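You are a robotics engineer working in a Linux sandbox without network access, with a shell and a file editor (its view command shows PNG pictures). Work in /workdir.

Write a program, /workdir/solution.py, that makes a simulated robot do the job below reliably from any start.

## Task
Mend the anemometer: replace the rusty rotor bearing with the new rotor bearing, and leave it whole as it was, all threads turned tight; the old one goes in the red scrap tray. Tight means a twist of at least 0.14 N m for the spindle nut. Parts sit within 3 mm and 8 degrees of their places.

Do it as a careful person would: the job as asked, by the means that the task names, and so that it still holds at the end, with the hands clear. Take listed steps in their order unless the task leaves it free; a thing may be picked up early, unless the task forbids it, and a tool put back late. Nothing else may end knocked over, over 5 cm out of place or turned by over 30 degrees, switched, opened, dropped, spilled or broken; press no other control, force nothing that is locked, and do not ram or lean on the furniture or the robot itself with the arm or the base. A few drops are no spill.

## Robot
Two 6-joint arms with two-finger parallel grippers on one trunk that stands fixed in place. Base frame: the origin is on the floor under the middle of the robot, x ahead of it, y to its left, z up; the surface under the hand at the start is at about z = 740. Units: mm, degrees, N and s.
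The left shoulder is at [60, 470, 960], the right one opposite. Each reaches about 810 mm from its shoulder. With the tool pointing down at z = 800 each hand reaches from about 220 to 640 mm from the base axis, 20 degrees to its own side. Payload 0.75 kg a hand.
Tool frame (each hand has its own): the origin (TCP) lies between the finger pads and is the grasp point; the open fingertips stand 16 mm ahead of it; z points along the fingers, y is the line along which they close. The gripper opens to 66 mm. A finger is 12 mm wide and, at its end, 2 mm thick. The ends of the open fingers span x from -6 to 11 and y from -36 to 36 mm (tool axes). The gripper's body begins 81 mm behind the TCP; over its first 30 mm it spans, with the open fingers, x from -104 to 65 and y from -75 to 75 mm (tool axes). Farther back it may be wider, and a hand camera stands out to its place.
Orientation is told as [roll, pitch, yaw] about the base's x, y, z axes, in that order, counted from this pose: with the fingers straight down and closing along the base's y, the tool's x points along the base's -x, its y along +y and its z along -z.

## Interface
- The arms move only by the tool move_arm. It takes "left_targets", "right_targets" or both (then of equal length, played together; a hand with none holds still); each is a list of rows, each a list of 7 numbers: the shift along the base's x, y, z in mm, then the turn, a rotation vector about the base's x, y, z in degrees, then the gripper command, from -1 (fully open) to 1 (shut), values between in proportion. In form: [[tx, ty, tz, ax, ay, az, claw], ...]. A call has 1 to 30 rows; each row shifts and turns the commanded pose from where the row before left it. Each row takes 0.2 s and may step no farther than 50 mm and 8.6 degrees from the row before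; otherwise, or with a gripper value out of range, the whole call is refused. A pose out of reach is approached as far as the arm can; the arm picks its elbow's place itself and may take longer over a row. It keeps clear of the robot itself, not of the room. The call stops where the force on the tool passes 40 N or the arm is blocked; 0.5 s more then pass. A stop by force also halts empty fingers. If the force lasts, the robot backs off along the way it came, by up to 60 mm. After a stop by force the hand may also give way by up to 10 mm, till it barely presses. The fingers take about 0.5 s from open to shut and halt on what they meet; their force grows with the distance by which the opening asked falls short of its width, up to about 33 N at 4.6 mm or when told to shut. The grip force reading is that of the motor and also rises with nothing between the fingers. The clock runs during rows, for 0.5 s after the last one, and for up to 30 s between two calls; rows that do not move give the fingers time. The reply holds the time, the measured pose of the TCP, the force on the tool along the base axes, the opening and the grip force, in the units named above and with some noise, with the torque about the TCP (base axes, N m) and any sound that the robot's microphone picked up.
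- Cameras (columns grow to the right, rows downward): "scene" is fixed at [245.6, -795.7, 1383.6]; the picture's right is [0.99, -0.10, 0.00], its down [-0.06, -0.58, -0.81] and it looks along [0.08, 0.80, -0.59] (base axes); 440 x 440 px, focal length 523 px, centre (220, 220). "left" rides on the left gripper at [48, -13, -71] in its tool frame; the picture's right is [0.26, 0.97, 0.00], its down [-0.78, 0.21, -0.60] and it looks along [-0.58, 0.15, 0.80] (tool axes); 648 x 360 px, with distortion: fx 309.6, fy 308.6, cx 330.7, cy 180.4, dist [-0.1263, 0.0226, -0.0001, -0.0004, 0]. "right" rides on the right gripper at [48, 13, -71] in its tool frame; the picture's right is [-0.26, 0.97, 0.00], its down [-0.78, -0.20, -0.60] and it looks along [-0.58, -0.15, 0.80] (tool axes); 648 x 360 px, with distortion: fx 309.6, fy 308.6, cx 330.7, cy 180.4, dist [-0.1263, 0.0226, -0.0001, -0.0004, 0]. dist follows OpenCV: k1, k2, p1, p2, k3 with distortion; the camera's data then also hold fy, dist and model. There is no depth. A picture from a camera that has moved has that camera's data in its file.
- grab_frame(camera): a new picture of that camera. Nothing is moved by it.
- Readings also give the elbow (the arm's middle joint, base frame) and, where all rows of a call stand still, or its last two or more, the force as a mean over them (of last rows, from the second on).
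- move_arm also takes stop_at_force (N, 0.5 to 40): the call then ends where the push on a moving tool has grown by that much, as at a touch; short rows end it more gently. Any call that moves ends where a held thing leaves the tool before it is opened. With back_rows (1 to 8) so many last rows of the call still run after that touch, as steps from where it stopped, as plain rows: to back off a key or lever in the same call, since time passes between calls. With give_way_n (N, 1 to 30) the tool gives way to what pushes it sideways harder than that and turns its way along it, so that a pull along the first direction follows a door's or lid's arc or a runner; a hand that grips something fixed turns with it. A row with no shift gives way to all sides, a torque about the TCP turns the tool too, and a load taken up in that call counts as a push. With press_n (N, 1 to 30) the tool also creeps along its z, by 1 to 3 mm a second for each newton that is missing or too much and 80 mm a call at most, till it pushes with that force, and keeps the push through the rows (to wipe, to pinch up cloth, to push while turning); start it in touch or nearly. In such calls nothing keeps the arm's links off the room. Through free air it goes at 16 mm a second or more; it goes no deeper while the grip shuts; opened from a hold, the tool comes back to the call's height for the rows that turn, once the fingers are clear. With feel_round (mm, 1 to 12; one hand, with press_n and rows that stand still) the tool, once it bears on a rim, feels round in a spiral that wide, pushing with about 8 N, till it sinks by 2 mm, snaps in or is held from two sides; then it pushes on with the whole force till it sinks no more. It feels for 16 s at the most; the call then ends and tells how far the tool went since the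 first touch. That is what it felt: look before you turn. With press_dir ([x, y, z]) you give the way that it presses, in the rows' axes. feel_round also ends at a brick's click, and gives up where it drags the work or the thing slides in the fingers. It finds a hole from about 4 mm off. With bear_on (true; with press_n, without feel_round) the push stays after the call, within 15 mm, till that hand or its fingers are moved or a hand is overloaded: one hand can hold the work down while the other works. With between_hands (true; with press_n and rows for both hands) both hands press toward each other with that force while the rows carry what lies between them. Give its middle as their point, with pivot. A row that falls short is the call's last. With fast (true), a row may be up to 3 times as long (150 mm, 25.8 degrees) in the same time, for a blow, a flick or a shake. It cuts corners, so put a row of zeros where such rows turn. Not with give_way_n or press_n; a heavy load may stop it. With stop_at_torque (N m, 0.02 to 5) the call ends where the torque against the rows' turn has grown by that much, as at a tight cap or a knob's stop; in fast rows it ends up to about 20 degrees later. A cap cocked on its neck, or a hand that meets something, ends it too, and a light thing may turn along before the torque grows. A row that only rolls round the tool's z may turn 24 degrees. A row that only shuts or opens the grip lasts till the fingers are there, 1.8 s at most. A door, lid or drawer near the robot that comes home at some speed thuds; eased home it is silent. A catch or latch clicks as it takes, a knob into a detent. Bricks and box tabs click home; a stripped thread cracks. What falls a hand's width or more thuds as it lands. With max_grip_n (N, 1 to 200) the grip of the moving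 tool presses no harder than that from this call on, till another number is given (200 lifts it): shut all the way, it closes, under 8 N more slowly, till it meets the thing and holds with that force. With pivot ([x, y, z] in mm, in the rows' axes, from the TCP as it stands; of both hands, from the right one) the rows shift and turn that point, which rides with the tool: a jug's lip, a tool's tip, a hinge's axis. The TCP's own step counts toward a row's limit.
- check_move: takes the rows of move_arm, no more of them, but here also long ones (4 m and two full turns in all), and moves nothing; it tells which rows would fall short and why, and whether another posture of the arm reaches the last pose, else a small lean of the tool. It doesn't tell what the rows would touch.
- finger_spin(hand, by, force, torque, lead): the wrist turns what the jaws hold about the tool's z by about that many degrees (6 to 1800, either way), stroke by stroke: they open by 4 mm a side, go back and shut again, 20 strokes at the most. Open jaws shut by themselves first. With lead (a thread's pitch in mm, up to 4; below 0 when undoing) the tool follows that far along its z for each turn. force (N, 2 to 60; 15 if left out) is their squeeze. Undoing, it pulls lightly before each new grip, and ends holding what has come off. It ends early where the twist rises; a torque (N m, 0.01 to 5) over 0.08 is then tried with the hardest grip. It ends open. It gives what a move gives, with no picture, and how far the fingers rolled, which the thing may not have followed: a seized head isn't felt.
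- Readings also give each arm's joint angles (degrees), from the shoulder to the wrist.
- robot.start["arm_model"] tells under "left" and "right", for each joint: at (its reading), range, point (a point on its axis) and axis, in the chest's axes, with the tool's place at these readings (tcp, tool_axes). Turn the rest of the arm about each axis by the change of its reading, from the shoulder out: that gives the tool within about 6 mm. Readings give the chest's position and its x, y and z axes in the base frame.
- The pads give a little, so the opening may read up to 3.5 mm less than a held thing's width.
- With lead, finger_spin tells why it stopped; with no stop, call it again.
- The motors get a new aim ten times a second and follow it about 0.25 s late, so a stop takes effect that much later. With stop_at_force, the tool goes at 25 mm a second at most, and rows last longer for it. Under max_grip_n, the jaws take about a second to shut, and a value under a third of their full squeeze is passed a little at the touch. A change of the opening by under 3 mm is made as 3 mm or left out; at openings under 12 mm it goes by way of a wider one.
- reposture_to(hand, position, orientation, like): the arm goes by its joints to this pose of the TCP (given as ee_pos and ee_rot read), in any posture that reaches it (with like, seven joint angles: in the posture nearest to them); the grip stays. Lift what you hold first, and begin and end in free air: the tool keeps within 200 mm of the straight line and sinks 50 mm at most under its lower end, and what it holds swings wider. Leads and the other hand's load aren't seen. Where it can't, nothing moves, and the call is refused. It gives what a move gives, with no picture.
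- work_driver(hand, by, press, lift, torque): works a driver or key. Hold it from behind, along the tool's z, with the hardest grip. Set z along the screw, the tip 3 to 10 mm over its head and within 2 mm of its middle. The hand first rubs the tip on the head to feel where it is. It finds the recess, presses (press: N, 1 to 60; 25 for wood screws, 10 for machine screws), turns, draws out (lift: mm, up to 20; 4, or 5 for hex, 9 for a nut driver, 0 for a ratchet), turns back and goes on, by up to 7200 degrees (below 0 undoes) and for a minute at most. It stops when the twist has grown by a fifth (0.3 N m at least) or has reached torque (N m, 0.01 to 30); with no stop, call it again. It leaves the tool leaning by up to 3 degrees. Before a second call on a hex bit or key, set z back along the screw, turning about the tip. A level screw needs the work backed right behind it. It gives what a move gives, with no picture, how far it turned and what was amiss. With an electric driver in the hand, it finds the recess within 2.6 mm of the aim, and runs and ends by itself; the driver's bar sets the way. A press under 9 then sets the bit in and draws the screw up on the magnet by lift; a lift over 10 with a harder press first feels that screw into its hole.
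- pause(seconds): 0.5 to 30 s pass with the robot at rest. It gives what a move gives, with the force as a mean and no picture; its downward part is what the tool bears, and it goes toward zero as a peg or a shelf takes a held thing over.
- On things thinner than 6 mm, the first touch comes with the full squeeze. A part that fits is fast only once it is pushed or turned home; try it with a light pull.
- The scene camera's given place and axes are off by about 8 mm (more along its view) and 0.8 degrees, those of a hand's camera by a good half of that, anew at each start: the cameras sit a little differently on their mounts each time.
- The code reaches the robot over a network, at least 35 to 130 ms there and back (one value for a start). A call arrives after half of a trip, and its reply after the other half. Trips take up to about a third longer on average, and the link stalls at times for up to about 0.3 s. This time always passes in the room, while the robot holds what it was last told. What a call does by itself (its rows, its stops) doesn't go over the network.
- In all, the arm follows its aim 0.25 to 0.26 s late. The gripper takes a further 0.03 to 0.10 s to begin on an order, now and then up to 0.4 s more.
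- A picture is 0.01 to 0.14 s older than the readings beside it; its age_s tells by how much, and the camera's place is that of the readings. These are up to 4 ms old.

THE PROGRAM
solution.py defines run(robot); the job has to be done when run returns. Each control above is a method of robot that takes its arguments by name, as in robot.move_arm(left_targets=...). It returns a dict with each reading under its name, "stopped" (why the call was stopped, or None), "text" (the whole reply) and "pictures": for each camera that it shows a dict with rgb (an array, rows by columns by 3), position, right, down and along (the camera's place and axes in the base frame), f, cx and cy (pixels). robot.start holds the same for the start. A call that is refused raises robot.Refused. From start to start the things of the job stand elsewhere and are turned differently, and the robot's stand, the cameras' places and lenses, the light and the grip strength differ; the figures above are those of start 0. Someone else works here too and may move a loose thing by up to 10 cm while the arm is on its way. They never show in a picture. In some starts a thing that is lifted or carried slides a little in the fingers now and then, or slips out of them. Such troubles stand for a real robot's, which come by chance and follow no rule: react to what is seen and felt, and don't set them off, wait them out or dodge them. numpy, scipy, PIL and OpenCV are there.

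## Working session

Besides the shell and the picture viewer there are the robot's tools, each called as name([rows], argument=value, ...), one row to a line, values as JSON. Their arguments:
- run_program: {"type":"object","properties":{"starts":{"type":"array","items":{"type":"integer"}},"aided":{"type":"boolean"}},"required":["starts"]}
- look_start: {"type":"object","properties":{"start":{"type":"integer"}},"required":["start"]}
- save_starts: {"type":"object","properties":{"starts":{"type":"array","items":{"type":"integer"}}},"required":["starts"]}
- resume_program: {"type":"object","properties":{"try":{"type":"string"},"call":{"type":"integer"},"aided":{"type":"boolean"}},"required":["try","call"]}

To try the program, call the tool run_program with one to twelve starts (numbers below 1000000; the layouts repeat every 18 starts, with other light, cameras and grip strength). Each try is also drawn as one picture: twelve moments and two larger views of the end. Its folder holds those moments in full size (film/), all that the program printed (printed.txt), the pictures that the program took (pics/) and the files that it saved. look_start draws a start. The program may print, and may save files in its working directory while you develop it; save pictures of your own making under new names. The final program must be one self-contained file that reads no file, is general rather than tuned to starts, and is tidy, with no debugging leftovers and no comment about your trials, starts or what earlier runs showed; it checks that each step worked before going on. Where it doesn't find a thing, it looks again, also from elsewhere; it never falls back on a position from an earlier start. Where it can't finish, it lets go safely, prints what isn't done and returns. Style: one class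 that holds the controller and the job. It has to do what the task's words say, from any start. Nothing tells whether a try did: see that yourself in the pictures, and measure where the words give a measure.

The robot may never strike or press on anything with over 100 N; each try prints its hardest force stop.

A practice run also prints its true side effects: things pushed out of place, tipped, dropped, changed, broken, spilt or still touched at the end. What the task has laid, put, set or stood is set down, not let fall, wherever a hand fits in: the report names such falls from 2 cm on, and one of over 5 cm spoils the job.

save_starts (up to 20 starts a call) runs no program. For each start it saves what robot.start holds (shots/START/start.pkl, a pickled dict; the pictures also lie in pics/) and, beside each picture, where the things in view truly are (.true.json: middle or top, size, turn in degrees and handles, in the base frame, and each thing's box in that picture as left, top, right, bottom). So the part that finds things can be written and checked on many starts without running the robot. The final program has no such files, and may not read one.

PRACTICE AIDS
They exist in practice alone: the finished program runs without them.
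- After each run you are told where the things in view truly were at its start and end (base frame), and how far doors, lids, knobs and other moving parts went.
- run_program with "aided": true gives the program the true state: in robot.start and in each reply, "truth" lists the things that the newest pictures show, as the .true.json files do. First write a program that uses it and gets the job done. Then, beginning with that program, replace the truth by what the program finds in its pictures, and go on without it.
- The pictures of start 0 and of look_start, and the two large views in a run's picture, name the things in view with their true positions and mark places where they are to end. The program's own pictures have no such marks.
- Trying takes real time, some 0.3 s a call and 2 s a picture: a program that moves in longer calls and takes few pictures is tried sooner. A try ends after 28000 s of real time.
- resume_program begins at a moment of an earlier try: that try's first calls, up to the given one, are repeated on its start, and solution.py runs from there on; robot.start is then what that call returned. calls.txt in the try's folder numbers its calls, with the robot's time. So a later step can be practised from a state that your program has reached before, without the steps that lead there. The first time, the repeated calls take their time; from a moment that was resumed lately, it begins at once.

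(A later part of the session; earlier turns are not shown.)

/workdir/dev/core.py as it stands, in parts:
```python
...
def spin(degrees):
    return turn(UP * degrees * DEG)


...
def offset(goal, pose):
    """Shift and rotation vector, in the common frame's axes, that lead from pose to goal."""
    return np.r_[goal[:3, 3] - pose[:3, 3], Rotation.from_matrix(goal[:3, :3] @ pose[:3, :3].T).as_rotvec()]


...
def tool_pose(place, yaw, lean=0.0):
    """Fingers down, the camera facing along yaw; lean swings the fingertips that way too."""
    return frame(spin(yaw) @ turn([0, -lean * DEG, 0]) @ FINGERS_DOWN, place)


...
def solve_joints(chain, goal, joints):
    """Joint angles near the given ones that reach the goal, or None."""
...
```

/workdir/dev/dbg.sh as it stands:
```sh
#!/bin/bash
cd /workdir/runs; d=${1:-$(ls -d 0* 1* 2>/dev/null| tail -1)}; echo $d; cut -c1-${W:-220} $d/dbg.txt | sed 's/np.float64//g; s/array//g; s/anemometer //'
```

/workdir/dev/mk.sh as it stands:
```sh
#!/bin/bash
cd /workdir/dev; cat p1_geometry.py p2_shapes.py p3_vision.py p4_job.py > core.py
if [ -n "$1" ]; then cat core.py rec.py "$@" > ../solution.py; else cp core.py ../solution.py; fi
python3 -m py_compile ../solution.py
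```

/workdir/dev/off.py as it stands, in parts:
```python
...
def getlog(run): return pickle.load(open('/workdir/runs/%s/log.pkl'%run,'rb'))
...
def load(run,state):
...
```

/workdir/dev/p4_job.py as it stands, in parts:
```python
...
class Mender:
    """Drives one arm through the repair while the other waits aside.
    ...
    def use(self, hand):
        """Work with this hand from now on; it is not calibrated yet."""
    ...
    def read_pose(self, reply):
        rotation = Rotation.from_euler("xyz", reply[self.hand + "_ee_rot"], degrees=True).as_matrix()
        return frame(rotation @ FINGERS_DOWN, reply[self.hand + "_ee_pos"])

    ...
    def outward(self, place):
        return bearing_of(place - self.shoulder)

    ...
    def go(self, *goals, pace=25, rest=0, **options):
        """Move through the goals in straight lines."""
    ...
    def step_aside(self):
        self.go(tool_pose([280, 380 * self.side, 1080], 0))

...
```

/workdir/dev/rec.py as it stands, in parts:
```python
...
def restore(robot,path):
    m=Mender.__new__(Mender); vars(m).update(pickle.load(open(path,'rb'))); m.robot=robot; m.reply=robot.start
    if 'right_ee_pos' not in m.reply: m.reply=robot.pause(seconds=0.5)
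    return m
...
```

```bash
cd /workdir/dev; W=150 ./dbg.sh 032_start0 | awk '/stroke 117.29/{f=1} f' | grep -v "   T " | head -50; echo; W=150 ./dbg.sh 032_start16 | awk '/stroke 118/{f=1} f' | grep -v "   T " | head -50; W=150 ./dbg.sh 032_start0 | grep friction;  W=150 ./dbg.sh 032_start16 | grep friction
```

```text
  stroke 117.29 rose 1.33 [0.9 1.4 0.3] [-0.05 -0.04 -0.05]
    nudge 2.5 h 117.58 miss [-1.    0.75  0.19 -0.04] F [0.9 1.4 0.3]
    nudge 2.5 h 117.66 miss [-0.87  0.87  0.23 -0.13] F [ 0.   0.6 -3. ]
    nudge 2.5 h 118.03 miss [-0.42  1.35  0.38 -0.27] F [ 0.1  1.2 -3.1]
    nudge 2.5 h 118.12 miss [ 0.1   1.75  0.44 -0.38] F [ 2.6  2.6 -3.4]
    nudge 2.5 h 119.18 miss [ 1.06  2.57  0.73 -0.58] F [ 0.1  0.7 -9.5]
  held nut 0.89 0.56 [-1.    0.14  0.51  0.54 -3.75  0.  ] [-0.19 -0.14 19.61]
  body 0.4 0.54 [-1.22 -0.3   1.41  0.91  0.11 -0.36]
  nut lifts 3.98 lift 0.0 pull 9.03
  held nut 0.88 0.56 [ 0.09  0.1   0.04  0.37 -0.29  0.  ] [-0.11 -0.24 19.57]
  body 0.41 0.54 [-1.18 -0.37  1.62  0.89  0.08 -0.38]
    nudge 5 h 121.08 miss [ 3.11  3.86 -1.19  2.5 ] F [ -2.4  -1.2 -11.8]
  held nut 0.89 0.56 [-0.07  0.04 -0.09  0.03 -0.04  0.  ] [-0.17 -0.28 19.67]
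  body 0.36 0.55 [-1.46 -0.42  2.89  0.1   0.07  0.44]
  lift 0.0 pull 8.93 tight True
    nudge 5 h 126.38 miss [ 2.58  2.23 -1.38  2.44] F [ -3.7  -3.7 -11.4]
  held nut 0.91 0.56 [ 0.05  0.    0.03  0.03 -0.16  0.  ] [-0.12 -0.28 19.63]
  body 0.27 0.6 [-1.38 -0.3  -0.15 -0.17  0.05 -0.46]
  lift 0.0 pull 9.43 tight True
  #102 move_arm STOPPED stopped in row 13 (right hand): the force on the tool passed its limit at 40 N (the readings are from after the stop); the com
SETBACK the arm was stopped on its way
  held nut 0.93 0.54 [ 0.26 -0.15 -1.69  0.31 -0.46  0.  ] [ 0.27 -0.15 21.3 ]
NOT BARE
  #108 move_arm STOPPED stopped in row 7 (right hand): the held thing left the tool; the commanded pose is now the measured one
SETBACK the nut slipped out of the fingers
  on spindle nut None
  grip nut clearance 73.54 swing 0.0
  loose nut 12 None
  loose nut 120 None
  loose nut 280 None
  loose nut 280 None
  loose nut 280 None
  loose nut 280 None
  loose nut 280 None
  loose nut 280 None
  loose nut 280 None
  loose nut 280 None
  loose nut 280 None
  loose nut 280 None
  loose nut 280 None
  loose nut 280 None
  loose nut 280 None
  loose nut 280 None
  loose nut 280 None
  loose nut 280 None
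  loose nut 280 None
  loose nut 280 None
  loose nut 280 None
  loose nut 280 None
  loose nut 280 None

  stroke 118 rose 1.92 [-2.  -2.8  0.1] [ 0.18 -0.12 -0.04]
    nudge 2.5 h 119.21 miss [ 0.32 -0.17  0.08  0.14] F [-2.  -2.8  0.1]
    nudge 2.5 h 120.49 miss [ 0.66  0.19  0.25 -0.  ] F [-0.4 -1.  -3.2]
    nudge 2.5 h 120.77 miss [ 1.09  0.98  0.51 -0.11] F [ 0.1  1.  -3. ]
  held nut 0.87 0.6 [-0.11  0.05  0.49  0.   -0.55  0.  ] [ 1.21 -0.05 19.06]
  body 0.87 0.59 [-0.23  0.38  0.53  0.28 -0.14 -0.01]
  nut lifts 5.79 lift 0.53 pull -0.4
  held nut 0.88 0.6 [-0.02  0.   -0.03 -0.02  0.04  0.  ] [ 1.18 -0.05 19.09]
  body 0.88 0.59 [-0.19  0.25  0.55  0.25 -0.14 -0.  ]
    nudge 5 h 123.29 miss [1.3  1.28 0.32 0.39] F [ 4.4  5.2 -2.9]
    nudge 5 h 125.77 miss [1.54 1.85 0.5  0.25] F [ 0.5  0.9 -4.5]
  held nut 0.84 0.6 [-0.09  0.02 -0.02  0.04  0.2   0.  ] [ 1.1  -0.07 19.11]
  body 0.88 0.61 [-0.15 -0.25 -0.07  0.26 -0.07  0.04]
  lift -0.07 pull 2.5 tight False
  held nut 0.85 0.6 [-0.17 -0.05 -0.16 -0.13  0.46  0.  ] [ 0.93 -0.02 19.27]
    nudge -5.0 h 61.11 miss [-1.58  0.17  0.48  0.06] F [1.  0.8 0.7]
    nudge -5.0 h 61.01 miss [-1.48  0.26  0.48  0.06] F [1.1 1.4 1.3]
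    nudge -5.0 h 60.81 miss [-1.48  0.36  0.48  0.06] F [-0.1  0.7  1.6]
    nudge -5.0 h 60.6 miss [-1.46  0.5   0.56  0.01] F [0.2 0.4 1.7]
    nudge -5.0 h 60.4 miss [-1.36  0.6   0.56  0.01] F [0.5 0.3 0.8]
    nudge -5.0 h 60.3 miss [-1.36  0.6   0.56  0.01] F [0.4 0.2 1. ]
    nudge -5.0 h 60.2 miss [-1.36  0.5   0.56  0.01] F [-0.3 -0.5  1.7]
    nudge -5.0 h 60.1 miss [-1.36  0.6   0.56  0.01] F [-0.1 -1.   1.7]
    nudge -5.0 h 59.91 miss [-1.28  0.61  0.61  0.08] F [-0.5 -0.4  1.4]
    nudge -5.0 h 59.8 miss [-1.26  0.75  0.69  0.03] F [0.  0.2 0. ]
    nudge -5.0 h 58.51 miss [-1.07  1.31  0.61  0.08] F [0.9 1.6 0.6]
    nudge -5.0 h 58.41 miss [-0.97  1.41  0.61  0.08] F [0.6 2.1 1.1]
    nudge -5.0 h 58.21 miss [-0.97  1.41  0.61  0.08] F [0.  1.1 1.6]
    nudge -5.0 h 58.11 miss [-0.87  1.5   0.62  0.08] F [1.5 0.8 0.6]
    nudge -5.0 h 58.01 miss [-0.87  1.5   0.62  0.08] F [0.6 1.  0.9]
    nudge -5.0 h 58.01 miss [-0.96  1.51  0.61  0.08] F [0.5 0.8 0.4]
    nudge -5.0 h 57.9 miss [-0.95  1.55  0.68  0.03] F [ 0.3 -0.2  0.9]
    nudge -5.0 h 57.8 miss [-0.95  1.65  0.69  0.03] F [ 0.7 -0.3  1.2]
    nudge -5.0 h 57.7 miss [-0.95  1.65  0.69  0.03] F [ 0.5 -0.2  1. ]
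    nudge -5.0 h 57.7 miss [-0.95  1.65  0.68  0.03] F [0.8 0.1 0.5]
    nudge -5.0 h 57.6 miss [-0.95  1.65  0.69  0.03] F [ 0.9 -0.2  1.3]
    nudge -5.0 h 57.6 miss [-0.97  1.66  0.74  0.1 ] F [0.5 0.5 0.8]
    nudge -5.0 h 57.5 miss [-0.97  1.66  0.74  0.1 ] F [0.3 0.5 0.8]
    nudge -5.0 h 57.5 miss [-1.07  1.76  0.74  0.1 ] F [0.  0.  0.5]
    nudge -5.0 h 57.1 miss [-1.07  1.56  0.74  0.1 ] F [0.7 0.  1.7]
    nudge -5.0 h 57.1 miss [-1.07  1.56  0.74  0.1 ] F [ 0.1 -0.9  0.7]
    nudge -5.0 h 57.01 miss [-1.07  1.56  0.74  0.11] F [ 0.6 -0.1  0.8]
    nudge -5.0 h 57.01 miss [-1.09  1.53  0.67  0.16] F [0.8 0.1 0.9]
    nudge -5.0 h 57.01 miss [-1.09  1.53  0.67  0.16] F [1.  0.1 1. ]
    nudge -5.0 h 56.92 miss [-1.18  1.53  0.67  0.16] F [-0.2  0.1  1.1]
    nudge -5.0 h 56.92 miss [-1.18  1.53  0.67  0.16] F [ 1.2 -0.1  0.1]
    nudge -5.0 h 56.82 miss [-1.18  1.53  0.67  0.16] F [ 0.  -0.4  1.7]
    nudge -5.0 h 56.82 miss [-1.18  1.53  0.67  0.16] F [0.6 0.1 0.5]
    nudge -5.0 h 56.82 miss [-1.18  1.53  0.67  0.16] F [-0.7 -0.3  0.3]
    nudge -5.0 h 56.82 miss [-1.18  1.53  0.67  0.16] F [0.4 0.4 0.4]
friction [-0.8 -2.  -2.4 -3.   0.2  1.7  1.8  2.3]
friction [-0.4 -2.5 -1.8 -2.   0.6  0.3  2.2  3.4]
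```

```bash
cd /workdir/dev; W=170 ./dbg.sh 032_start2 | awk '/off_rusty/{f=1} f' | head -60; W=170 ./dbg.sh 032_start14 | awk '/off_rusty/{f=1} f' | grep -B8 -A3 "STOPPED" | head -24
```

```text
KEEP off_rusty call 316
  grip new bearing clearance -26.02 swing 0.0
  loose new bearing 12 ((0.76), (1.0), ([17.38, 81.79, -0.92]))
  grip new bearing clearance -26.89 swing -0.0
    settle [-0.89 -0.42 -7.56 -0.06  0.4   0.11] [1.7 1.9 1.9]
    settle [-0.66 -0.34 -2.49 -0.36  0.53  0.14] [1.1 1.4 1. ]
    settle [ 1.19  0.08  1.17 -0.52  0.17  0.27] [2.6 1.4 4.4]
    settle [ 1.08  0.08  1.16 -0.57  0.1   0.34] [-5.4 -7.8  3.7]
    settle [ 0.26 -0.11  1.2  -0.55  0.57  0.26] [1.  2.7 6.6]
    settle [-15.41 -84.08 -26.18  -0.08  -0.09  -4.46] [-1.9 -3.6 -0.3]
    settle [  1.4  -10.21  -2.76  19.84  -5.78  -1.04] [ 3.4  4.5 -3.4]
    settle [238.58 211.99  93.36   6.61  -5.36   8.56] [ 2.4  3.4 -2.7]
    settle [226.92  26.49 -20.96 -30.72  29.19 -48.6 ] [-1.5 -3.8  1.4]
    settle [ 173.96  177.77 -335.59  -53.79   83.61  -25.52] [ 1.6  0.4 -2.4]
    settle [ 137.67  243.01 -246.9   -20.68   85.79  -36.83] [3.2 1.8 0. ]
    settle [ 155.38  216.37 -262.24  -24.44   81.33  -30.06] [ 2.2 -0.2 -4.1]
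    settle [ 138.59  223.16 -263.59  -31.94   86.23  -36.48] [-3.3  1.4 -1.7]
  held new bearing 0.96 0.74 [-0.59  0.02 -0.22  0.17  0.89 -0.  ] [ 3.33 -0.02 18.07]
  body 0.0 0.0 [0. 0. 0. 0. 0. 0.]
SETBACK the spindle cannot be made out
   T new rotor bearing [231.0, -379.0, 1232.0] yaw 144.0 tilt 78 [1213.0, 1252.0]
   T cup rotor [314.0, -362.0, 771.0] yaw -137.0 tilt 0 [750.0, 792.0]
   T rain cowl [321.0, -172.0, 757.0] yaw -47.0 tilt 0 [750.0, 764.0]
   T rusty rotor bearing [416.0, -236.0, 761.0] yaw -82.0 tilt 0 [754.0, 768.0]
   T red scrap tray inside None yaw -36.0 tilt None None
Traceback (most recent call last):
  File "solution.py", line 1545, in run
    try: job(robot)
         ~~~^^^^^^^
  File "solution.py", line 1562, in job
    Mender(robot).mend()
    ~~~~~~~~~~~~~~~~~~^^
  File "solution.py", line 1508, in mend
    self.insist(self.install, name)
    ~~~~~~~~~~~^^^^^^^^^^^^^^^^^^^^
  File "solution.py", line 1490, in insist
    self.recover(name)
    ~~~~~~~~~~~~^^^^^^
  File "solution.py", line 1475, in recover
    self.rise(40)
    ~~~~~~~~~^^^^
  File "solution.py", line 1173, in rise
    self.go(self.within_reach(shifted(self.tool(), UP * height)), pace=12)
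            ~~~~~~~~~~~~~~~~~^^^^^^^^^^^^^^^^^^^^^^^^^^^^^^^^^^^
  File "solution.py", line 723, in within_reach
    raise RuntimeError("a place is out of the arm's reach")
RuntimeError: a place is out of the arm's reach

    nudge -2.5 h 64.1 miss [-0.5  -0.42  0.84  1.4 ] F [ 0.6 -0.6 16.6]
    nudge -2.5 h 61.72 miss [-0.7  -0.28  0.84  1.41] F [ 0.2 -0.6 17.2]
    nudge -2.5 h 61.52 miss [-0.97 -0.27  0.88  1.5 ] F [-1.6  1.6 22.6]
    nudge -2.5 h 61.52 miss [-0.97 -0.27  0.88  1.5 ] F [-3.8  2.1 26.2]
    nudge -2.5 h 61.41 miss [-1.16 -0.17  0.88  1.5 ] F [-5.   3.  30.3]
    nudge -2.5 h 61.43 miss [-1.26 -0.2   0.98  1.46] F [-8.4  3.6 31.2]
  lowered -0.67 36.03
    nudge 5.0 h 61.33 miss [0.   0.   0.88 1.54] F [-7.1  4.1 38.4]
  #429 move_arm STOPPED stopped in row 1 (left hand): the force on the tool passed its limit at 40 N (the readings are from after the stop); the commanded pose is now the
SETBACK the arm met something
   T new rotor bearing [432.0, 276.0, 819.0] yaw -62.0 tilt 0 [812.0, 826.0]
   T cup rotor [422.0, 396.0, 771.0] yaw -12.0 tilt 0 [750.0, 792.0]
--
    settle [-0.22 -0.42 -0.22 -0.04  0.92 -0.39] [-5.2  2.4 -0.8]
  stroke 114.38 299.38 False None [-4.8  3.8  1.3] [-0.27 -0.18  0.04]
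    settle [-0.53 -0.1  -1.47 -0.    0.83 -0.  ] [-4.   3.5 -0.5]
  stroke 113.34 299.69 False None [-4.6  2.4  0.2] [-0.16 -0.07  0.03]
    settle [-0.24  0.32 -3.14  0.15  0.79 -0.  ] [-5.6  2.4  0.1]
    settle [-0.64  0.59 -1.84  0.14  0.79 -0.21] [-2.8  1.2  1.6]
  stroke 112.29 300.0 False None [-2.3  1.  -0.2] [-0.15 -0.08  0.08]
    settle [-0.1  -0.26 -1.35 -0.14  0.89 -0.  ] [-4.7  2.9 -0.3]
  #625 move_arm STOPPED stopped in row 8 (left hand): the torque grew by the amount asked; the commanded pose is now the measured one
  stroke 111.25 78.56 True stopped in row 8 (left hand): the torque grew by the amount asked; the commanded pose is now the measured one [-0.8  1.1 -0.2] [-0.06 -0.03 -0.
    settle [ 1.22 -0.06 -1.05  0.32  2.13  0.02] [-0.5 -0.2  0.8]
```

```bash
cd /workdir/dev; cat > t22.py <<'E'
from off import *
run,a,b=sys.argv[1],int(sys.argv[2]),int(sys.argv[3]); hand=sys.argv[4] if len(sys.argv)>4 else 'right'
log=getlog(run)
for i in range(a,min(b,len(log))):
    n,kw,r=log[i]
    if hand+'_ee_pos' not in r: continue
    rows=np.array(kw.get(hand+'_targets',np.zeros((1,7))))
    extra=[l for l in r['text'].split('\n') if not l.startswith(('left_','right_','time_s','chest'))]
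    print(i,n[:4],len(rows),np.round(rows[:,:6].sum(0),1),np.array(r[hand+'_ee_pos']),np.array(r[hand+'_joint angles'])[[0,1,3,4,5,6]],np.array(r[hand+'_force']),' '.join(extra)[:int(sys.argv[5]) if len(sys.argv)>5 else 110])
E
python3 t22.py 032_start2 316 340; echo; python3 t22.py 032_start16 120 142
```

```text
316 paus 1 [0. 0. 0. 0. 0. 0.] [ 412.4 -238.3  806.7] [ 33.7  28.1 101.2  -1.   51.9 -21.9] [ 0.6  0.2 -3.2] 
317 move 22 [ 53.3 259.9  -3.5  11.9 -11.8  -3.9] [471.4  22.2 810.7] [51.1 60.6 39.5 -3.4 63.8  0.5] [-3.4 -4.   1.5] right joints allow a turn about the tool's z of: [170.0, -170.0]
318 move 3 [0. 0. 0. 0. 0. 0.] [471.3  21.9 808.5] [51.1 60.9 39.3 -3.5 63.9  0.5] [-5.2 -7.2  1. ] right joints allow a turn about the tool's z of: [170.0, -170.0]
319 paus 1 [0. 0. 0. 0. 0. 0.] [471.3  21.9 808.4] [51.1 60.9 39.3 -3.5 63.9  0.5] [-4.6 -6.3  1.2] 
321 move 5 [ -5.4  -1.7 -39.1  -0.    1.2   0.3] [466.8  20.6 772.9] [51.1 63.1 41.9 -2.8 59.7  0.4] [1.7 1.9 1.9] right joints allow a turn about the tool's z of: [170.0, -170.0]
322 move 2 [-0.8 -0.3 -5.9  0.3 -0.1  0. ] [466.5  20.6 767.8] [51.1 63.1 42.9 -2.7 58.3  0.4] [1.1 1.4 1. ] right joints allow a turn about the tool's z of: [170.0, -170.0]
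323 move 2 [-0.6 -0.3 -1.6  0.   0.1 -0. ] [464.6  20.2 764.1] [51.1 63.1 43.7 -2.3 57.7  0.5] [2.6 1.4 4.4] right joints allow a turn about the tool's z of: [170.0, -170.0]
324 move 2 [ 1.   0.1  0.5 -0.  -0.3  0.1] [464.7  20.2 764.1] [51.1 63.1 43.6 -2.3 57.7  0.5] [-5.4 -7.8  3.7] right joints allow a turn about the tool's z of: [170.0, -170.0]
325 move 2 [ 0.9  0.1  0.5 -0.  -0.3  0.1] [465.5  20.4 764.1] [51.1 63.1 43.7 -2.7 57.4  0.5] [1.  2.7 6.6] right joints allow a turn about the tool's z of: [170.0, -170.0]
326 move 3 [0. 0. 0. 0. 0. 0.] [466.2  19.9 763.9] [51.1 63.1 43.7 -2.8 57.4  0.4] [-5.4 -6.2  2.4] right joints allow a turn about the tool's z of: [170.0, -170.0]
327 move 4 [ 0.3 -0.1 40.  -0.  -0.  -0.2] [462.1  15.1 780. ] [51.1 61.7 42.9 -2.8 61.7  0.6] [ 2.   1.1 -4.6] right joints allow a turn about the tool's z of: [170.0, -170.0]
328 move 13 [-12.4 -76.8 130.1   1.3  -1.7  -3.7] [466.3  21.6 932. ] [51.2 61.3 14.7 -2.5 88.  -0.1] [-1.9 -3.6 -0.3] right hand out of reach, approached as far as the arm can: row 6 (row 6: the arm is stretched; short by 6.0 mm
329 move 13 [-16.5 -65.7  -8.8 -19.1   4.4  -4. ] [450.6 -46.  910.2] [ 51.3  60.2  20.5 -11.8 102.3   0.3] [ 3.4  4.5 -3.4] right joints allow a turn about the tool's z of: [170.0, -170.0]
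330 move 30 [-124.1 -115.2  -60.2    6.6   -0.2   -3.7] [ 327.4 -161.1  862.5] [ 52.9  18.5 104.9  -9.4  55.4  13.4] [ 3.3  5.1 -1.9] right joints allow a turn about the tool's z of: [160.0, -190.0]
331 move 30 [-124.1 -115.2  -60.2    6.6   -0.2   -3.7] [ 211.8 -268.4  814.3] [ 57.3   0.  145.8 -11.4  28.   26.5] [ 2.8  3.8 -2.9] right hand out of reach, approached as far as the arm can: row 29 (row 29: the arm would meet the robot's body
332 move 30 [-124.1 -115.2  -60.2    6.6   -0.2   -3.7] [ 211.7 -268.5  814.3] [ 57.3   0.  145.8 -11.4  28.   26.5] [ 2.9  2.5 -3.3] right hand out of reach, approached as far as the arm can: row 1 (row 1: the arm would meet the robot's body; 
333 move 13 [-49.7 -46.1 -24.1   2.6  -0.1  -1.5] [ 211.6 -268.6  814.3] [ 57.3   0.  145.8 -11.4  28.   26.5] [ 2.4  3.4 -2.7] right hand out of reach, approached as far as the arm can: row 1 (row 1: the arm would meet the robot's body; 
334 move 30 [  1.8 151.8  95.7  32.7 -28.3  50.5] [ 212.8 -117.4  908.4] [  60.4   -4.   143.3  125.    14.7 -153. ] [-1.6 -3.   0.5] right joints allow a turn about the tool's z of: [330.0, -20.0]
335 move 6 [ 0.3 25.3 15.9  5.4 -4.7  8.4] [212.4 -91.5 923.1] [  59.    -1.1  140.5  124.9   23.2 -161.9] [-1.5 -3.8  1.4] right joints allow a turn about the tool's z of: [330.0, -10.0]
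336 move 30 [ -6.4 -61.7 168.4  41.3 -32.3 -25.2] [ 233.6 -135.7 1041.9] [  53.3  -22.2  147.5  139.3   27.7 -175.7] [ 3.5  4.  -0.7] right joints allow a turn about the tool's z of: [350.0, 0.0]
337 move 30 [ -6.4 -61.7 168.4  41.3 -32.3 -25.2] [ 248.4 -193.4 1149.8] [  42.5  -37.8  148.9  139.    35.8 -175.6] [ 3.   2.4 -1.6] right joints allow a turn about the tool's z of: [350.0, 0.0]
338 move 30 [ -6.4 -61.7 168.4  41.3 -32.3 -25.2] [ 256.4 -238.2 1216. ] [  32.5  -43.5  147.9  140.9   45.5 -175.3] [-0.1  0.9 -2.9] right hand out of reach, approached as far as the arm can: row 21 (row 21: joint 6 at its end (1 is at the sho
339 move 2 [-0.2 -2.1  5.6  1.4 -1.1 -0.8] [ 257.5 -241.3 1220.1] [  31.6  -43.7  147.7  140.6   46.1 -174.7] [ 1.6  0.4 -2.4] right joints allow a turn about the tool's z of: [350.0, 0.0]

121 move 27 [-147.4  100.3  -12.    -3.8   -2.2 -147.7] [204.8  -9.4 904. ] [72.4 31.8 73.7  0.4 78.7 17.5] [0.2 0.6 1.4] right joints allow a turn about the tool's z of: [150.0, -190.0]
122 paus 1 [0. 0. 0. 0. 0. 0.] [204.8  -9.6 902.9] [72.4 31.8 73.9  0.4 78.6 17.5] [0.  1.3 1.6] 
124 move 4 [ -3.1  -2.7 -87.9   3.1  -0.8  -0.4] [203.4 -12.3 831.4] [72.4 34.9 83.1  0.5 63.6 17.9] [ 0.5 -0.3  2.2] right hand out of reach, approached as far as the arm can: row 4 (row 4: the arm would meet the robot's body; 
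125 move 4 [ -1.5  -0.  -43.5   0.5  -0.    0.1] [203.2 -12.3 831.1] [72.5 34.9 83.2  0.5 63.5 17.9] [1.  0.8 0.7] right hand out of reach, approached as far as the arm can: row 1 (row 1: the arm would meet the robot's body; 
126 move 2 [-0.1 -0.6 -4.8 -0.  -0.  -0. ] [203.1 -12.4 831. ] [72.5 34.9 83.2  0.5 63.5 17.9] [1.1 1.4 1.3] right hand out of reach, approached as far as the arm can: row 1 (row 1: the arm would meet the robot's body; 
127 move 2 [-0.2 -0.6 -4.8 -0.  -0.  -0. ] [203.1 -12.5 830.8] [72.5 34.9 83.2  0.5 63.5 17.9] [-0.1  0.7  1.6] right hand out of reach, approached as far as the arm can: row 1 (row 1: the arm would meet the robot's body; 
128 move 2 [-0.2 -0.7 -4.8 -0.  -0.  -0. ] [203.1 -12.6 830.6] [72.5 34.9 83.2  0.5 63.5 17.9] [0.2 0.4 1.7] right hand out of reach, approached as far as the arm can: row 1 (row 1: the arm would meet the robot's body; 
129 move 2 [-0.2 -0.7 -4.8 -0.  -0.  -0. ] [203.  -12.7 830.4] [72.5 34.9 83.2  0.5 63.5 17.9] [0.5 0.3 0.8] right hand out of reach, approached as far as the arm can: row 1 (row 1: the arm would meet the robot's body; 
130 move 2 [-0.2 -0.8 -4.8 -0.  -0.  -0. ] [203.  -12.7 830.3] [72.5 35.  83.3  0.5 63.5 17.9] [0.4 0.2 1. ] right hand out of reach, approached as far as the arm can: row 1 (row 1: the arm would meet the robot's body; 
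131 move 2 [-0.2 -0.8 -4.8 -0.  -0.  -0. ] [203.  -12.6 830.2] [72.5 35.  83.3  0.5 63.5 17.9] [-0.3 -0.5  1.7] right hand out of reach, approached as far as the arm can: row 1 (row 1: the arm would meet the robot's body; 
132 move 2 [-0.2 -0.9 -4.8 -0.  -0.  -0. ] [203.  -12.7 830.1] [72.5 35.  83.3  0.5 63.5 17.9] [-0.1 -1.   1.7] right hand out of reach, approached as far as the arm can: row 1 (row 1: the arm would meet the robot's body; 
133 move 2 [-0.3 -0.9 -4.7 -0.  -0.  -0. ] [202.9 -12.7 829.9] [72.5 35.  83.3  0.5 63.5 17.9] [-0.5 -0.4  1.4] right hand out of reach, approached as far as the arm can: row 1 (row 1: the arm would meet the robot's body; 
134 move 2 [-0.3 -0.9 -4.7 -0.  -0.  -0. ] [202.9 -12.8 829.8] [72.5 35.  83.3  0.5 63.5 17.9] [0.  0.2 0. ] right hand out of reach, approached as far as the arm can: row 1 (row 1: the arm would meet the robot's body; 
135 move 2 [-0.3 -1.  -4.7 -0.  -0.  -0. ] [202.7 -13.4 828.5] [72.5 35.  83.6  0.4 63.1 18. ] [0.9 1.6 0.6] right hand out of reach, approached as far as the arm can: row 1 (row 1: the arm would meet the robot's body; 
136 move 2 [-0.3 -1.  -4.7 -0.  -0.  -0. ] [202.6 -13.5 828.4] [72.5 35.  83.6  0.4 63.1 18.1] [0.6 2.1 1.1] right hand out of reach, approached as far as the arm can: row 1 (row 1: the arm would meet the robot's body; 
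137 move 2 [-0.3 -1.1 -4.7 -0.  -0.  -0. ] [202.6 -13.5 828.2] [72.5 35.  83.6  0.4 63.1 18.1] [0.  1.1 1.6] right hand out of reach, approached as far as the arm can: row 1 (row 1: the arm would meet the robot's body; 
138 move 2 [-0.3 -1.1 -4.7 -0.  -0.  -0. ] [202.5 -13.6 828.1] [72.5 35.  83.6  0.4 63.1 18.1] [1.5 0.8 0.6] right hand out of reach, approached as far as the arm can: row 1 (row 1: the arm would meet the robot's body; 
139 move 2 [-0.3 -1.2 -4.6 -0.  -0.  -0. ] [202.5 -13.6 828. ] [72.5 35.  83.6  0.4 63.1 18.1] [0.6 1.  0.9] right hand out of reach, approached as far as the arm can: row 1 (row 1: the arm would meet the robot's body; 
140 move 2 [-0.3 -1.2 -4.6 -0.  -0.  -0. ] [202.6 -13.6 828. ] [72.5 35.  83.7  0.4 63.1 18.1] [0.5 0.8 0.4] right hand out of reach, approached as far as the arm can: row 1 (row 1: the arm would meet the robot's body; 
141 move 2 [-0.4 -1.3 -4.6 -0.  -0.  -0. ] [202.6 -13.6 827.9] [72.5 35.  83.7  0.4 63.1 18.1] [ 0.3 -0.2  0.9] right hand out of reach, approached as far as the arm can: row 1 (row 1: the arm would meet the robot's body; 
```

View /workdir/runs/032_start16/film.png

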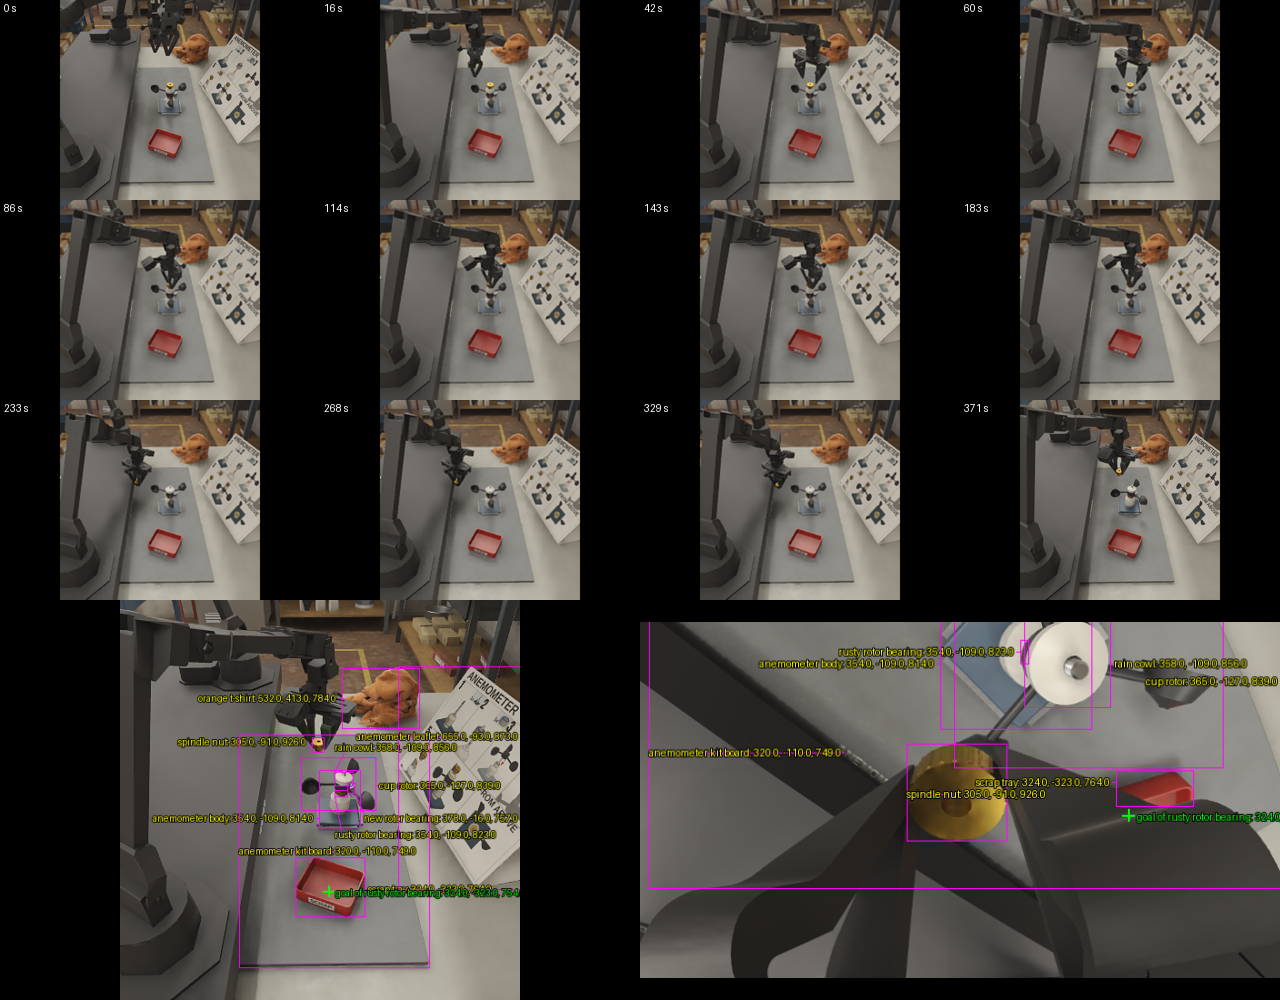

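```bash
cd /workdir/dev; python3 t22.py 032_start2 328 329 right 900; python3 t22.py 032_start16 124 125 right 900
cat > e9.py <<'E'
def job(robot):
    m=Mender(robot)
    for hand in ('left','right'):
        m.use(hand); m.step_aside()
    def check(*goals):
        rows=[];pose=m.read_pose(m.reply)
        for g in goals:
            o=offset(g,pose); rows.append([*o[:3],*np.degrees(o[3:]),-1]); pose=g
        return robot.check_move(right_targets=[[float(v) for v in r] for r in rows])
    r=check(tool_pose([200,0,900],70),tool_pose([200,0,770],70)); print({k:v for k,v in r.items() if k!='pictures'})
    r=check(tool_pose([300,0,900],70),tool_pose([300,0,770],70)); print({k:v for k,v in r.items() if k!='pictures'})
    for y in (100,0,-150,-300,-450):
        out=[]
        for sw in (-90,-45,0,45,90):
            lo,hi=150,400
            while hi-lo>5:
                x=(lo+hi)/2; yaw=m.outward(np.array([x,y,0]))+sw
                t=check(tool_pose([350,y,900],yaw),tool_pose([x,y,900],yaw),tool_pose([x,y,768],yaw))['text']
                if 'short' in t and 'body' in t: lo=x
                else: hi=x
            out.append(round(hi))
        print(y,out)
E
./mk.sh e9.py
```

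```text
328 move 13 [-12.4 -76.8 130.1   1.3  -1.7  -3.7] [466.3  21.6 932. ] [51.2 61.3 14.7 -2.5 88.  -0.1] [-1.9 -3.6 -0.3] right hand out of reach, approached as far as the arm can: row 6 (row 6: the arm is stretched; short by 6.0 mm and 0.0 degrees) right joints allow a turn about the tool's z of: [170.0, -170.0]
124 move 4 [ -3.1  -2.7 -87.9   3.1  -0.8  -0.4] [203.4 -12.3 831.4] [72.4 34.9 83.1  0.5 63.6 17.9] [ 0.5 -0.3  2.2] right hand out of reach, approached as far as the arm can: row 4 (row 4: the arm would meet the robot's body; short by 15.0 mm and 1.0 degrees) right joints allow a turn about the tool's z of: [150.0, -190.0]
```

run_program(starts=[16,3], aided=true)

```text
start 16: the program ran to its end; ended at 17 s after 154 calls; force stops 0; side effects: none; picture: runs/033_start16/film.png
truly, at the start (base frame, mm): new rotor bearing middle [378.0, -16.0, 757.0], turned -99.0 degrees; cup rotor middle [347.0, -129.0, 836.0], turned -90.0 degrees; rain cowl middle [350.0, -110.0, 853.0], turned -90.0 degrees; spindle nut middle [350.0, -110.0, 870.0], turned -90.0 degrees; rusty rotor bearing middle [350.0, -110.0, 819.0], turned -90.0 degrees; red scrap tray inside top [324.0, -323.0, 754.0], turned -24.0 degrees; anemometer body middle [350.0, -110.0, 811.0], turned -90.0 degrees; anemometer kit board middle [320.0, -110.0, 749.0], turned -90.0 degrees; scrap tray middle [324.0, -323.0, 764.0], turned -24.0 degrees; anemometer leaflet middle [655.0, -93.0, 873.0], turned -78.0 degrees
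truly, at the end (base frame, mm): new rotor bearing middle [378.0, -16.0, 757.0], turned -99.0 degrees; cup rotor middle [347.0, -129.0, 836.0], turned -90.0 degrees; rain cowl middle [350.0, -110.0, 853.0], turned -90.0 degrees; spindle nut middle [350.0, -110.0, 870.0], turned -90.0 degrees; rusty rotor bearing middle [350.0, -110.0, 819.0], turned -90.0 degrees; red scrap tray inside top [324.0, -323.0, 754.0], turned -24.0 degrees; scrap tray middle [324.0, -323.0, 764.0], turned -24.0 degrees; orange t-shirt middle [532.0, 413.0, 784.0], its own corners (two of the hem, then the upper outer ends) [[524.0, 507.0, 744.0], [552.0, 403.0, 742.0], [404.0, 494.0, 752.0], [592.0, 482.0, 741.0]], the middle of its top edge [500.0, 303.0, 744.0], 12% lying open; anemometer body middle [350.0, -110.0, 811.0], turned -90.0 degrees; anemometer kit board middle [320.0, -110.0, 749.0], turned -90.0 degrees
 778.0]}, {'name': 'orange t-shirt', 'centre': [532.0, 413.0, 784.0], 'corners': [[385.0, 478.0, 747.0], [431.0, 329.0, 742.0], [608.0, 350.0, 801.0], [604.0, 504.0, 743.0]], 'top_z': 884.0, 'own_corners': [[524.0, 507.0, 744.0], [552.0, 403.0, 742.0], [404.0, 494.0, 752.0], [592.0, 482.0, 741.0]], 'lies_open': 0.12, 'neck': [500.0, 303.0, 744.0]}, {'name': 'anemometer body', 'centre': [350.0, -110.0, 811.0], 'size': [90.0, 90.0, 121.0], 'yaw': -90.0, 'tilt': 0, 'foot_top_z': [750.0, 871.0]}, {'name': 'anemometer kit board', 'centre': [320.0, -110.0, 749.0], 'size': [720.0, 320.0, 18.0], 'yaw': -90.0, 'tilt': 0, 'foot_top_z': [740.0, 757.0]}]}
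{'stopped': None, 'text': 'every row is in reach', 'every row is in reach': '', 'truth': [{'name': 'new rotor bearing', 'centre': [378.0, -16.0, 757.0], 'size': [27.0, 27.0, 14.0], 'yaw': -99.0, 'tilt': 0, 'foot_top_z': [750.0, 764.0]}, {'name': 'cup rotor', 'centre': [347.0, -129.0, 836.0], 'size': [144.0, 160.0, 42.0], 'yaw': -90.0, 'tilt': 0, 'foot_top_z': [815.0, 857.0]}, {'name': 'rain cowl', 'centre': [350.0, -110.0, 853.0], 'size': [37.0, 37.0, 14.0], 'yaw': -90.0, 'tilt': 0, 'foot_top_z': [846.0, 860.0]}, {'name': 'spindle nut', 'centre': [350.0, -110.0, 870.0], 'size': [26.0, 26.0, 20.0], 'yaw': -90.0, 'tilt': 0, 'foot_top_z': [860.0, 880.0]}, {'name': 'rusty rotor bearing', 'centre': [350.0, -110.0, 819.0], 'size': [27.0, 27.0, 14.0], 'yaw': -90.0, 'tilt': 0, 'foot_top_z': [812.0, 826.0]}, {'name': 'red scrap tray inside', 'top': [324.0, -323.0, 754.0], 'size': [98.0, 78.0], 'yaw': -24.0}, {'name': 'scrap tray', 'centre': [324.0, -323.0, 764.0], 'size': [110.0, 90.0, 28.0], 'yaw': -24.0, 'tilt': 0, 'foot_top_z': [750.0, 778.0]}, {'name': 'orange t-shirt', 'centre': [532.0, 413.0, 784.0], 'corners': [[385.0, 478.0, 747.0], [431.0, 329.0, 742.0], [608.0, 350.0, 801.0], [604.0, 504.0, 743.0]], 'top_z': 884.0, 'own_corners': [[524.0, 507.0, 744.0], [552.0, 403.0, 742.0], [404.0, 494.0, 752.0], [592.0, 482.0, 741.0]], 'lies_open': 0.12, 'neck': [500.0, 303.0, 744.0]}, {'name': 'anemometer body', 'centre': [350.0, -110.0, 811.0], 'size': [90.0, 90.0, 121.0], 'yaw': -90.0, 'tilt': 0, 'foot_top_z': [750.0, 871.0]}, {'name': 'anemometer kit board', 'centre': [320.0, -110.0, 749.0], 'size': [720.0, 320.0, 18.0], 'yaw': -90.0, 'tilt': 0, 'foot_top_z': [740.0, 757.0]}]}
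100 [154, 154, 154, 154, 154]
0 [228, 232, 248, 244, 224]
-150 [236, 228, 244, 248, 232]
-300 [244, 212, 244, 244, 240]
-450 [252, 240, 240, 244, 252]

start 3: the program ran to its end; ended at 15 s after 154 calls; force stops 0; side effects: none; picture: runs/033_start3/film.png
truly, at the start (base frame, mm): new rotor bearing middle [341.0, -169.0, 757.0], turned 69.0 degrees; cup rotor middle [447.0, -79.0, 836.0], turned -90.0 degrees; rain cowl middle [450.0, -60.0, 853.0], turned -90.0 degrees; spindle nut middle [450.0, -60.0, 870.0], turned -90.0 degrees; rusty rotor bearing middle [450.0, -60.0, 819.0], turned -90.0 degrees; red scrap tray inside top [472.0, -237.0, 754.0], turned -94.0 degrees; scrap tray middle [472.0, -237.0, 764.0], turned -94.0 degrees; anemometer body middle [450.0, -60.0, 811.0], turned -90.0 degrees; anemometer kit board middle [420.0, -60.0, 749.0], turned -90.0 degrees; anemometer leaflet middle [698.0, -155.0, 873.0], turned -90.0 degrees
truly, at the end (base frame, mm): new rotor bearing middle [341.0, -169.0, 757.0], turned 69.0 degrees; cup rotor middle [447.0, -79.0, 836.0], turned -90.0 degrees; rain cowl middle [450.0, -60.0, 853.0], turned -90.0 degrees; spindle nut middle [450.0, -60.0, 870.0], turned -90.0 degrees; rusty rotor bearing middle [450.0, -60.0, 819.0], turned -90.0 degrees; red scrap tray inside top [472.0, -237.0, 754.0], turned -94.0 degrees; scrap tray middle [472.0, -237.0, 764.0], turned -94.0 degrees
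 would fall short: row 2 (row 2: the arm would meet the robot's body; short by 81.0 mm and 0.0 degrees; no clear posture reaches the last pose from here)", 'right hand would fall short': "row 2 (row 2: the arm would meet the robot's body; short by 81.0 mm and 0.0 degrees; no clear posture reaches the last pose from here)", 'truth': [{'name': 'new rotor bearing', 'centre': [341.0, -169.0, 757.0], 'size': [27.0, 27.0, 14.0], 'yaw': 69.0, 'tilt': 0, 'foot_top_z': [750.0, 764.0]}, {'name': 'cup rotor', 'centre': [447.0, -79.0, 836.0], 'size': [144.0, 160.0, 42.0], 'yaw': -90.0, 'tilt': 0, 'foot_top_z': [815.0, 857.0]}, {'name': 'rain cowl', 'centre': [450.0, -60.0, 853.0], 'size': [37.0, 37.0, 14.0], 'yaw': -90.0, 'tilt': 0, 'foot_top_z': [846.0, 860.0]}, {'name': 'spindle nut', 'centre': [450.0, -60.0, 870.0], 'size': [26.0, 26.0, 20.0], 'yaw': -90.0, 'tilt': 0, 'foot_top_z': [860.0, 880.0]}, {'name': 'rusty rotor bearing', 'centre': [450.0, -60.0, 819.0], 'size': [27.0, 27.0, 14.0], 'yaw': -90.0, 'tilt': 0, 'foot_top_z': [812.0, 826.0]}, {'name': 'red scrap tray inside', 'top': [472.0, -237.0, 754.0], 'size': [98.0, 78.0], 'yaw': -94.0}, {'name': 'scrap tray', 'centre': [472.0, -237.0, 764.0], 'size': [110.0, 90.0, 28.0], 'yaw': -94.0, 'tilt': 0, 'foot_top_z': [750.0, 778.0]}]}
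{'stopped': None, 'text': 'every row is in reach', 'every row is in reach': '', 'truth': [{'name': 'new rotor bearing', 'centre': [341.0, -169.0, 757.0], 'size': [27.0, 27.0, 14.0], 'yaw': 69.0, 'tilt': 0, 'foot_top_z': [750.0, 764.0]}, {'name': 'cup rotor', 'centre': [447.0, -79.0, 836.0], 'size': [144.0, 160.0, 42.0], 'yaw': -90.0, 'tilt': 0, 'foot_top_z': [815.0, 857.0]}, {'name': 'rain cowl', 'centre': [450.0, -60.0, 853.0], 'size': [37.0, 37.0, 14.0], 'yaw': -90.0, 'tilt': 0, 'foot_top_z': [846.0, 860.0]}, {'name': 'spindle nut', 'centre': [450.0, -60.0, 870.0], 'size': [26.0, 26.0, 20.0], 'yaw': -90.0, 'tilt': 0, 'foot_top_z': [860.0, 880.0]}, {'name': 'rusty rotor bearing', 'centre': [450.0, -60.0, 819.0], 'size': [27.0, 27.0, 14.0], 'yaw': -90.0, 'tilt': 0, 'foot_top_z': [812.0, 826.0]}, {'name': 'red scrap tray inside', 'top': [472.0, -237.0, 754.0], 'size': [98.0, 78.0], 'yaw': -94.0}, {'name': 'scrap tray', 'centre': [472.0, -237.0, 764.0], 'size': [110.0, 90.0, 28.0], 'yaw': -94.0, 'tilt': 0, 'foot_top_z': [750.0, 778.0]}]}
100 [154, 154, 154, 154, 154]
0 [224, 228, 244, 244, 224]
-150 [232, 224, 244, 244, 232]
-300 [244, 212, 240, 244, 240]
-450 [252, 240, 236, 244, 248]
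```

```bash
cd /workdir/dev; python3 - <<'E'
from off import *
lay=pickle.load(open('lay.pkl','rb'))
for k in range(18):
    v=lay[k]; print(k,{n[:12]:(np.round(t['centre'][:2]).astype(int).tolist(),int(t['yaw'])) for n,t in (v.items() if isinstance(v,dict) else [(t['name'],t) for t in v]) if 'centre' in t and 'yaw' in t and any(w in n for w in('body','new','scrap tray','leaflet'))})
m,_=load('032_start2','032_start2/state_ready')
print(np.degrees(m.chain.limits).T)
for r in (540,566,580,590,600):
    out=[]
    for h in (15,60,120,150,170,190):
        p=m.shoulder*[1,1,0]+spin(45)@[r,0,750+h]; near=np.radians([45,25,70,0,85,0]); j=solve_joints(m.chain,tool_pose(p,45),near)
        out.append(None if j is None else round(np.degrees(j-m.errors)[2]))
    print(r,out)
E
grep -c . ../runs/032_start*/dbg.txt; for r in 032_start0 032_start14 032_start16 032_start2; do python3 - $r <<'E'
from off import *
log=getlog(sys.argv[1]); print(sys.argv[1],[i for i,(n,kw,r) in enumerate(log) if 'out of reach' in r.get('text','')][:12])
E
done
```

```text
0 {'new rotor be': ([327, -190], -45), 'anemometer b': ([350, -60], -90), 'anemometer l': ([628, -65], -81), 'scrap tray': ([390, -320], -90)}
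1 {'new rotor be': ([289, -200], -101), 'anemometer b': ([400, -60], -90), 'scrap tray': ([440, -320], -90), 'anemometer l': ([666, -52], -85)}
2 {'new rotor be': ([467, 22], 12), 'scrap tray': ([416, -235], -36), 'anemometer b': ([450, -60], -90), 'anemometer l': ([764, -102], -106)}
3 {'new rotor be': ([341, -169], 69), 'scrap tray': ([472, -237], -94), 'anemometer b': ([450, -60], -90), 'anemometer l': ([698, -155], -90)}
4 {'new rotor be': ([326, -186], 165), 'anemometer b': ([450, -60], -90), 'scrap tray': ([490, -320], -90), 'anemometer l': ([726, -188], -84)}
5 {'new rotor be': ([465, -165], 164), 'scrap tray': ([440, -320], -90), 'anemometer b': ([400, -60], -90)}
6 {'new rotor be': ([286, -246], -102), 'anemometer b': ([400, -110], -90), 'scrap tray': ([437, -278], -69), 'anemometer l': ([680, -215], -96)}
7 {'new rotor be': ([323, -190], 112), 'anemometer b': ([450, -60], -90), 'scrap tray': ([417, -301], -160)}
8 {'new rotor be': ([306, -212], -164), 'anemometer b': ([450, -60], -90), 'scrap tray': ([459, -226], -93)}
9 {'new rotor be': ([363, -172], -54), 'anemometer b': ([450, -60], -90), 'scrap tray': ([463, -247], 96)}
10 {'new rotor be': ([357, -217], 144), 'anemometer b': ([450, -60], -90), 'scrap tray': ([490, -320], -90)}
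11 {'new rotor be': ([310, -173], 23), 'anemometer b': ([450, -60], -90), 'scrap tray': ([490, -320], -90), 'anemometer l': ([716, 47], -93)}
12 {'new rotor be': ([485, -184], 56), 'anemometer b': ([450, -60], -90), 'scrap tray': ([374, -251], -169)}
13 {'new rotor be': ([359, -178], -124), 'scrap tray': ([391, -294], -49), 'anemometer b': ([450, -60], -90)}
14 {'new rotor be': ([526, 165], -68), 'scrap tray': ([458, 42], -131), 'anemometer b': ([431, 276], -45)}
15 {'new rotor be': ([381, -194], -52), 'scrap tray': ([440, -320], -90), 'anemometer b': ([400, -60], -90), 'anemometer l': ([677, -132], -84)}
16 {'new rotor be': ([378, -16], -99), 'anemometer b': ([350, -110], -90), 'scrap tray': ([324, -323], -24), 'anemometer l': ([655, -93], -78)}
17 {'new rotor be': ([325, -165], 168), 'anemometer b': ([400, -60], -90), 'scrap tray': ([352, -260], 4), 'anemometer l': ([681, 30], -81)}
[[-175. -104.    2. -175. -105. -175.]
 [ 175.   70.  178.  175.  126.  175.]]
540 [65, 64, 60, 57, 54, 51]
566 [53, 52, 47, 43, 39, 34]
580 [45, 43, 37, 31, 25, None]
590 [37, 36, 27, None, None, None]
600 [27, 24, None, None, None, None]
../runs/032_start0/dbg.txt:148
../runs/032_start14/dbg.txt:559
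../runs/032_start16/dbg.txt:305
../runs/032_start2/dbg.txt:315
032_start0 []
032_start14 [344]
032_start16 [124, 125, 126, 127, 128, 129, 130, 131, 132, 133, 134, 135]
032_start2 [328, 331, 332, 333, 338, 340, 341, 342, 343, 344, 345, 346]
```

```bash
cd /workdir/dev; cat > e9.py <<'E'
def job(robot):
    m=restore(robot,'/workdir/runs/032_start2/state_off_rusty.pkl')
    m.robot.grab_frame(camera='scene')
    m.use('left'); m.go(tool_pose([330,200,900],-90)); m.go(tool_pose([400,130,830],-90,60)); m.robot.grab_frame(camera='left')
    m.go(tool_pose([330,130,830],-45,60)); m.robot.grab_frame(camera='left')
E
./mk.sh e9.py
```

```text
(no output)
```

resume_program(try="032_start2", call=326, aided=true)

```text
start 2: the program ran to its end; ended at 435 s after 1 calls; force stops 0; side effects: anemometer bearing is still touched; picture: runs/034_start2/film.png
truly, at the start (base frame, mm): new rotor bearing middle [467.0, 22.0, 757.0], turned 12.0 degrees; cup rotor middle [447.0, -79.0, 836.0], turned -90.0 degrees; rain cowl middle [450.0, -60.0, 853.0], turned -90.0 degrees; spindle nut middle [450.0, -60.0, 870.0], turned -90.0 degrees; rusty rotor bearing middle [450.0, -60.0, 819.0], turned -90.0 degrees; red scrap tray inside top [416.0, -235.0, 754.0], turned -36.0 degrees; scrap tray middle [416.0, -235.0, 764.0], turned -36.0 degrees; anemometer body middle [450.0, -60.0, 811.0], turned -90.0 degrees; anemometer kit board middle [420.0, -60.0, 749.0], turned -90.0 degrees; anemometer leaflet middle [764.0, -102.0, 873.0], turned -106.0 degrees
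truly, at the end (base frame, mm): new rotor bearing middle [467.0, 22.0, 757.0], turned 13.0 degrees; cup rotor middle [314.0, -362.0, 771.0], turned -137.0 degrees; rain cowl middle [321.0, -172.0, 757.0], turned -47.0 degrees; rusty rotor bearing middle [416.0, -236.0, 761.0], turned -82.0 degrees; red scrap tray inside top [416.0, -235.0, 754.0], turned -36.0 degrees; anemometer body middle [450.0, -60.0, 811.0], turned -91.0 degrees; anemometer kit board middle [420.0, -60.0, 749.0], turned -90.0 degrees; scrap tray middle [416.0, -235.0, 764.0], turned -36.0 degrees; anemometer leaflet middle [764.0, -102.0, 873.0], turned -106.0 degrees
Traceback (most recent call last):
  File "solution.py", line 1545, in run
    try: job(robot)
         ~~~^^^^^^^
  File "solution.py", line 1563, in job
    m.use('left'); m.go(tool_pose([330,200,900],-90)); m.go(tool_pose([400,130,830],-90,60)); m.robot.grab_frame(camera='left')
    ~~~~~^^^^^^^^
  File "solution.py", line 621, in use
    self.given_mount = inverse(self.read_pose(start)) @ make_view(start["pictures"][hand]).pose
                                                                  ~~~~~~~~~~~~~~~~~^^^^^^
KeyError: 'left'
```

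```bash
cd /workdir/dev; ls ../runs/034_start2/pics; python3 - <<'E'
import cv2,glob,numpy as np
a=cv2.imread(glob.glob('/workdir/runs/034_start2/pics/*scene.png')[-1]); print(a.shape)
f=cv2.imread('/workdir/runs/034_start2/film.png')
a=cv2.resize(a,None,fx=2,fy=2,interpolation=cv2.INTER_CUBIC)
b=cv2.resize(f[600:1000,640:1280],(704,440)); c=cv2.resize(f[0:200,0:320],(704,440))
cv2.imwrite('/workdir/pics/m.png',np.hstack([a,np.vstack([b,c])]))
E
```

```text
370_scene.json
370_scene.png
(440, 440, 3)
```

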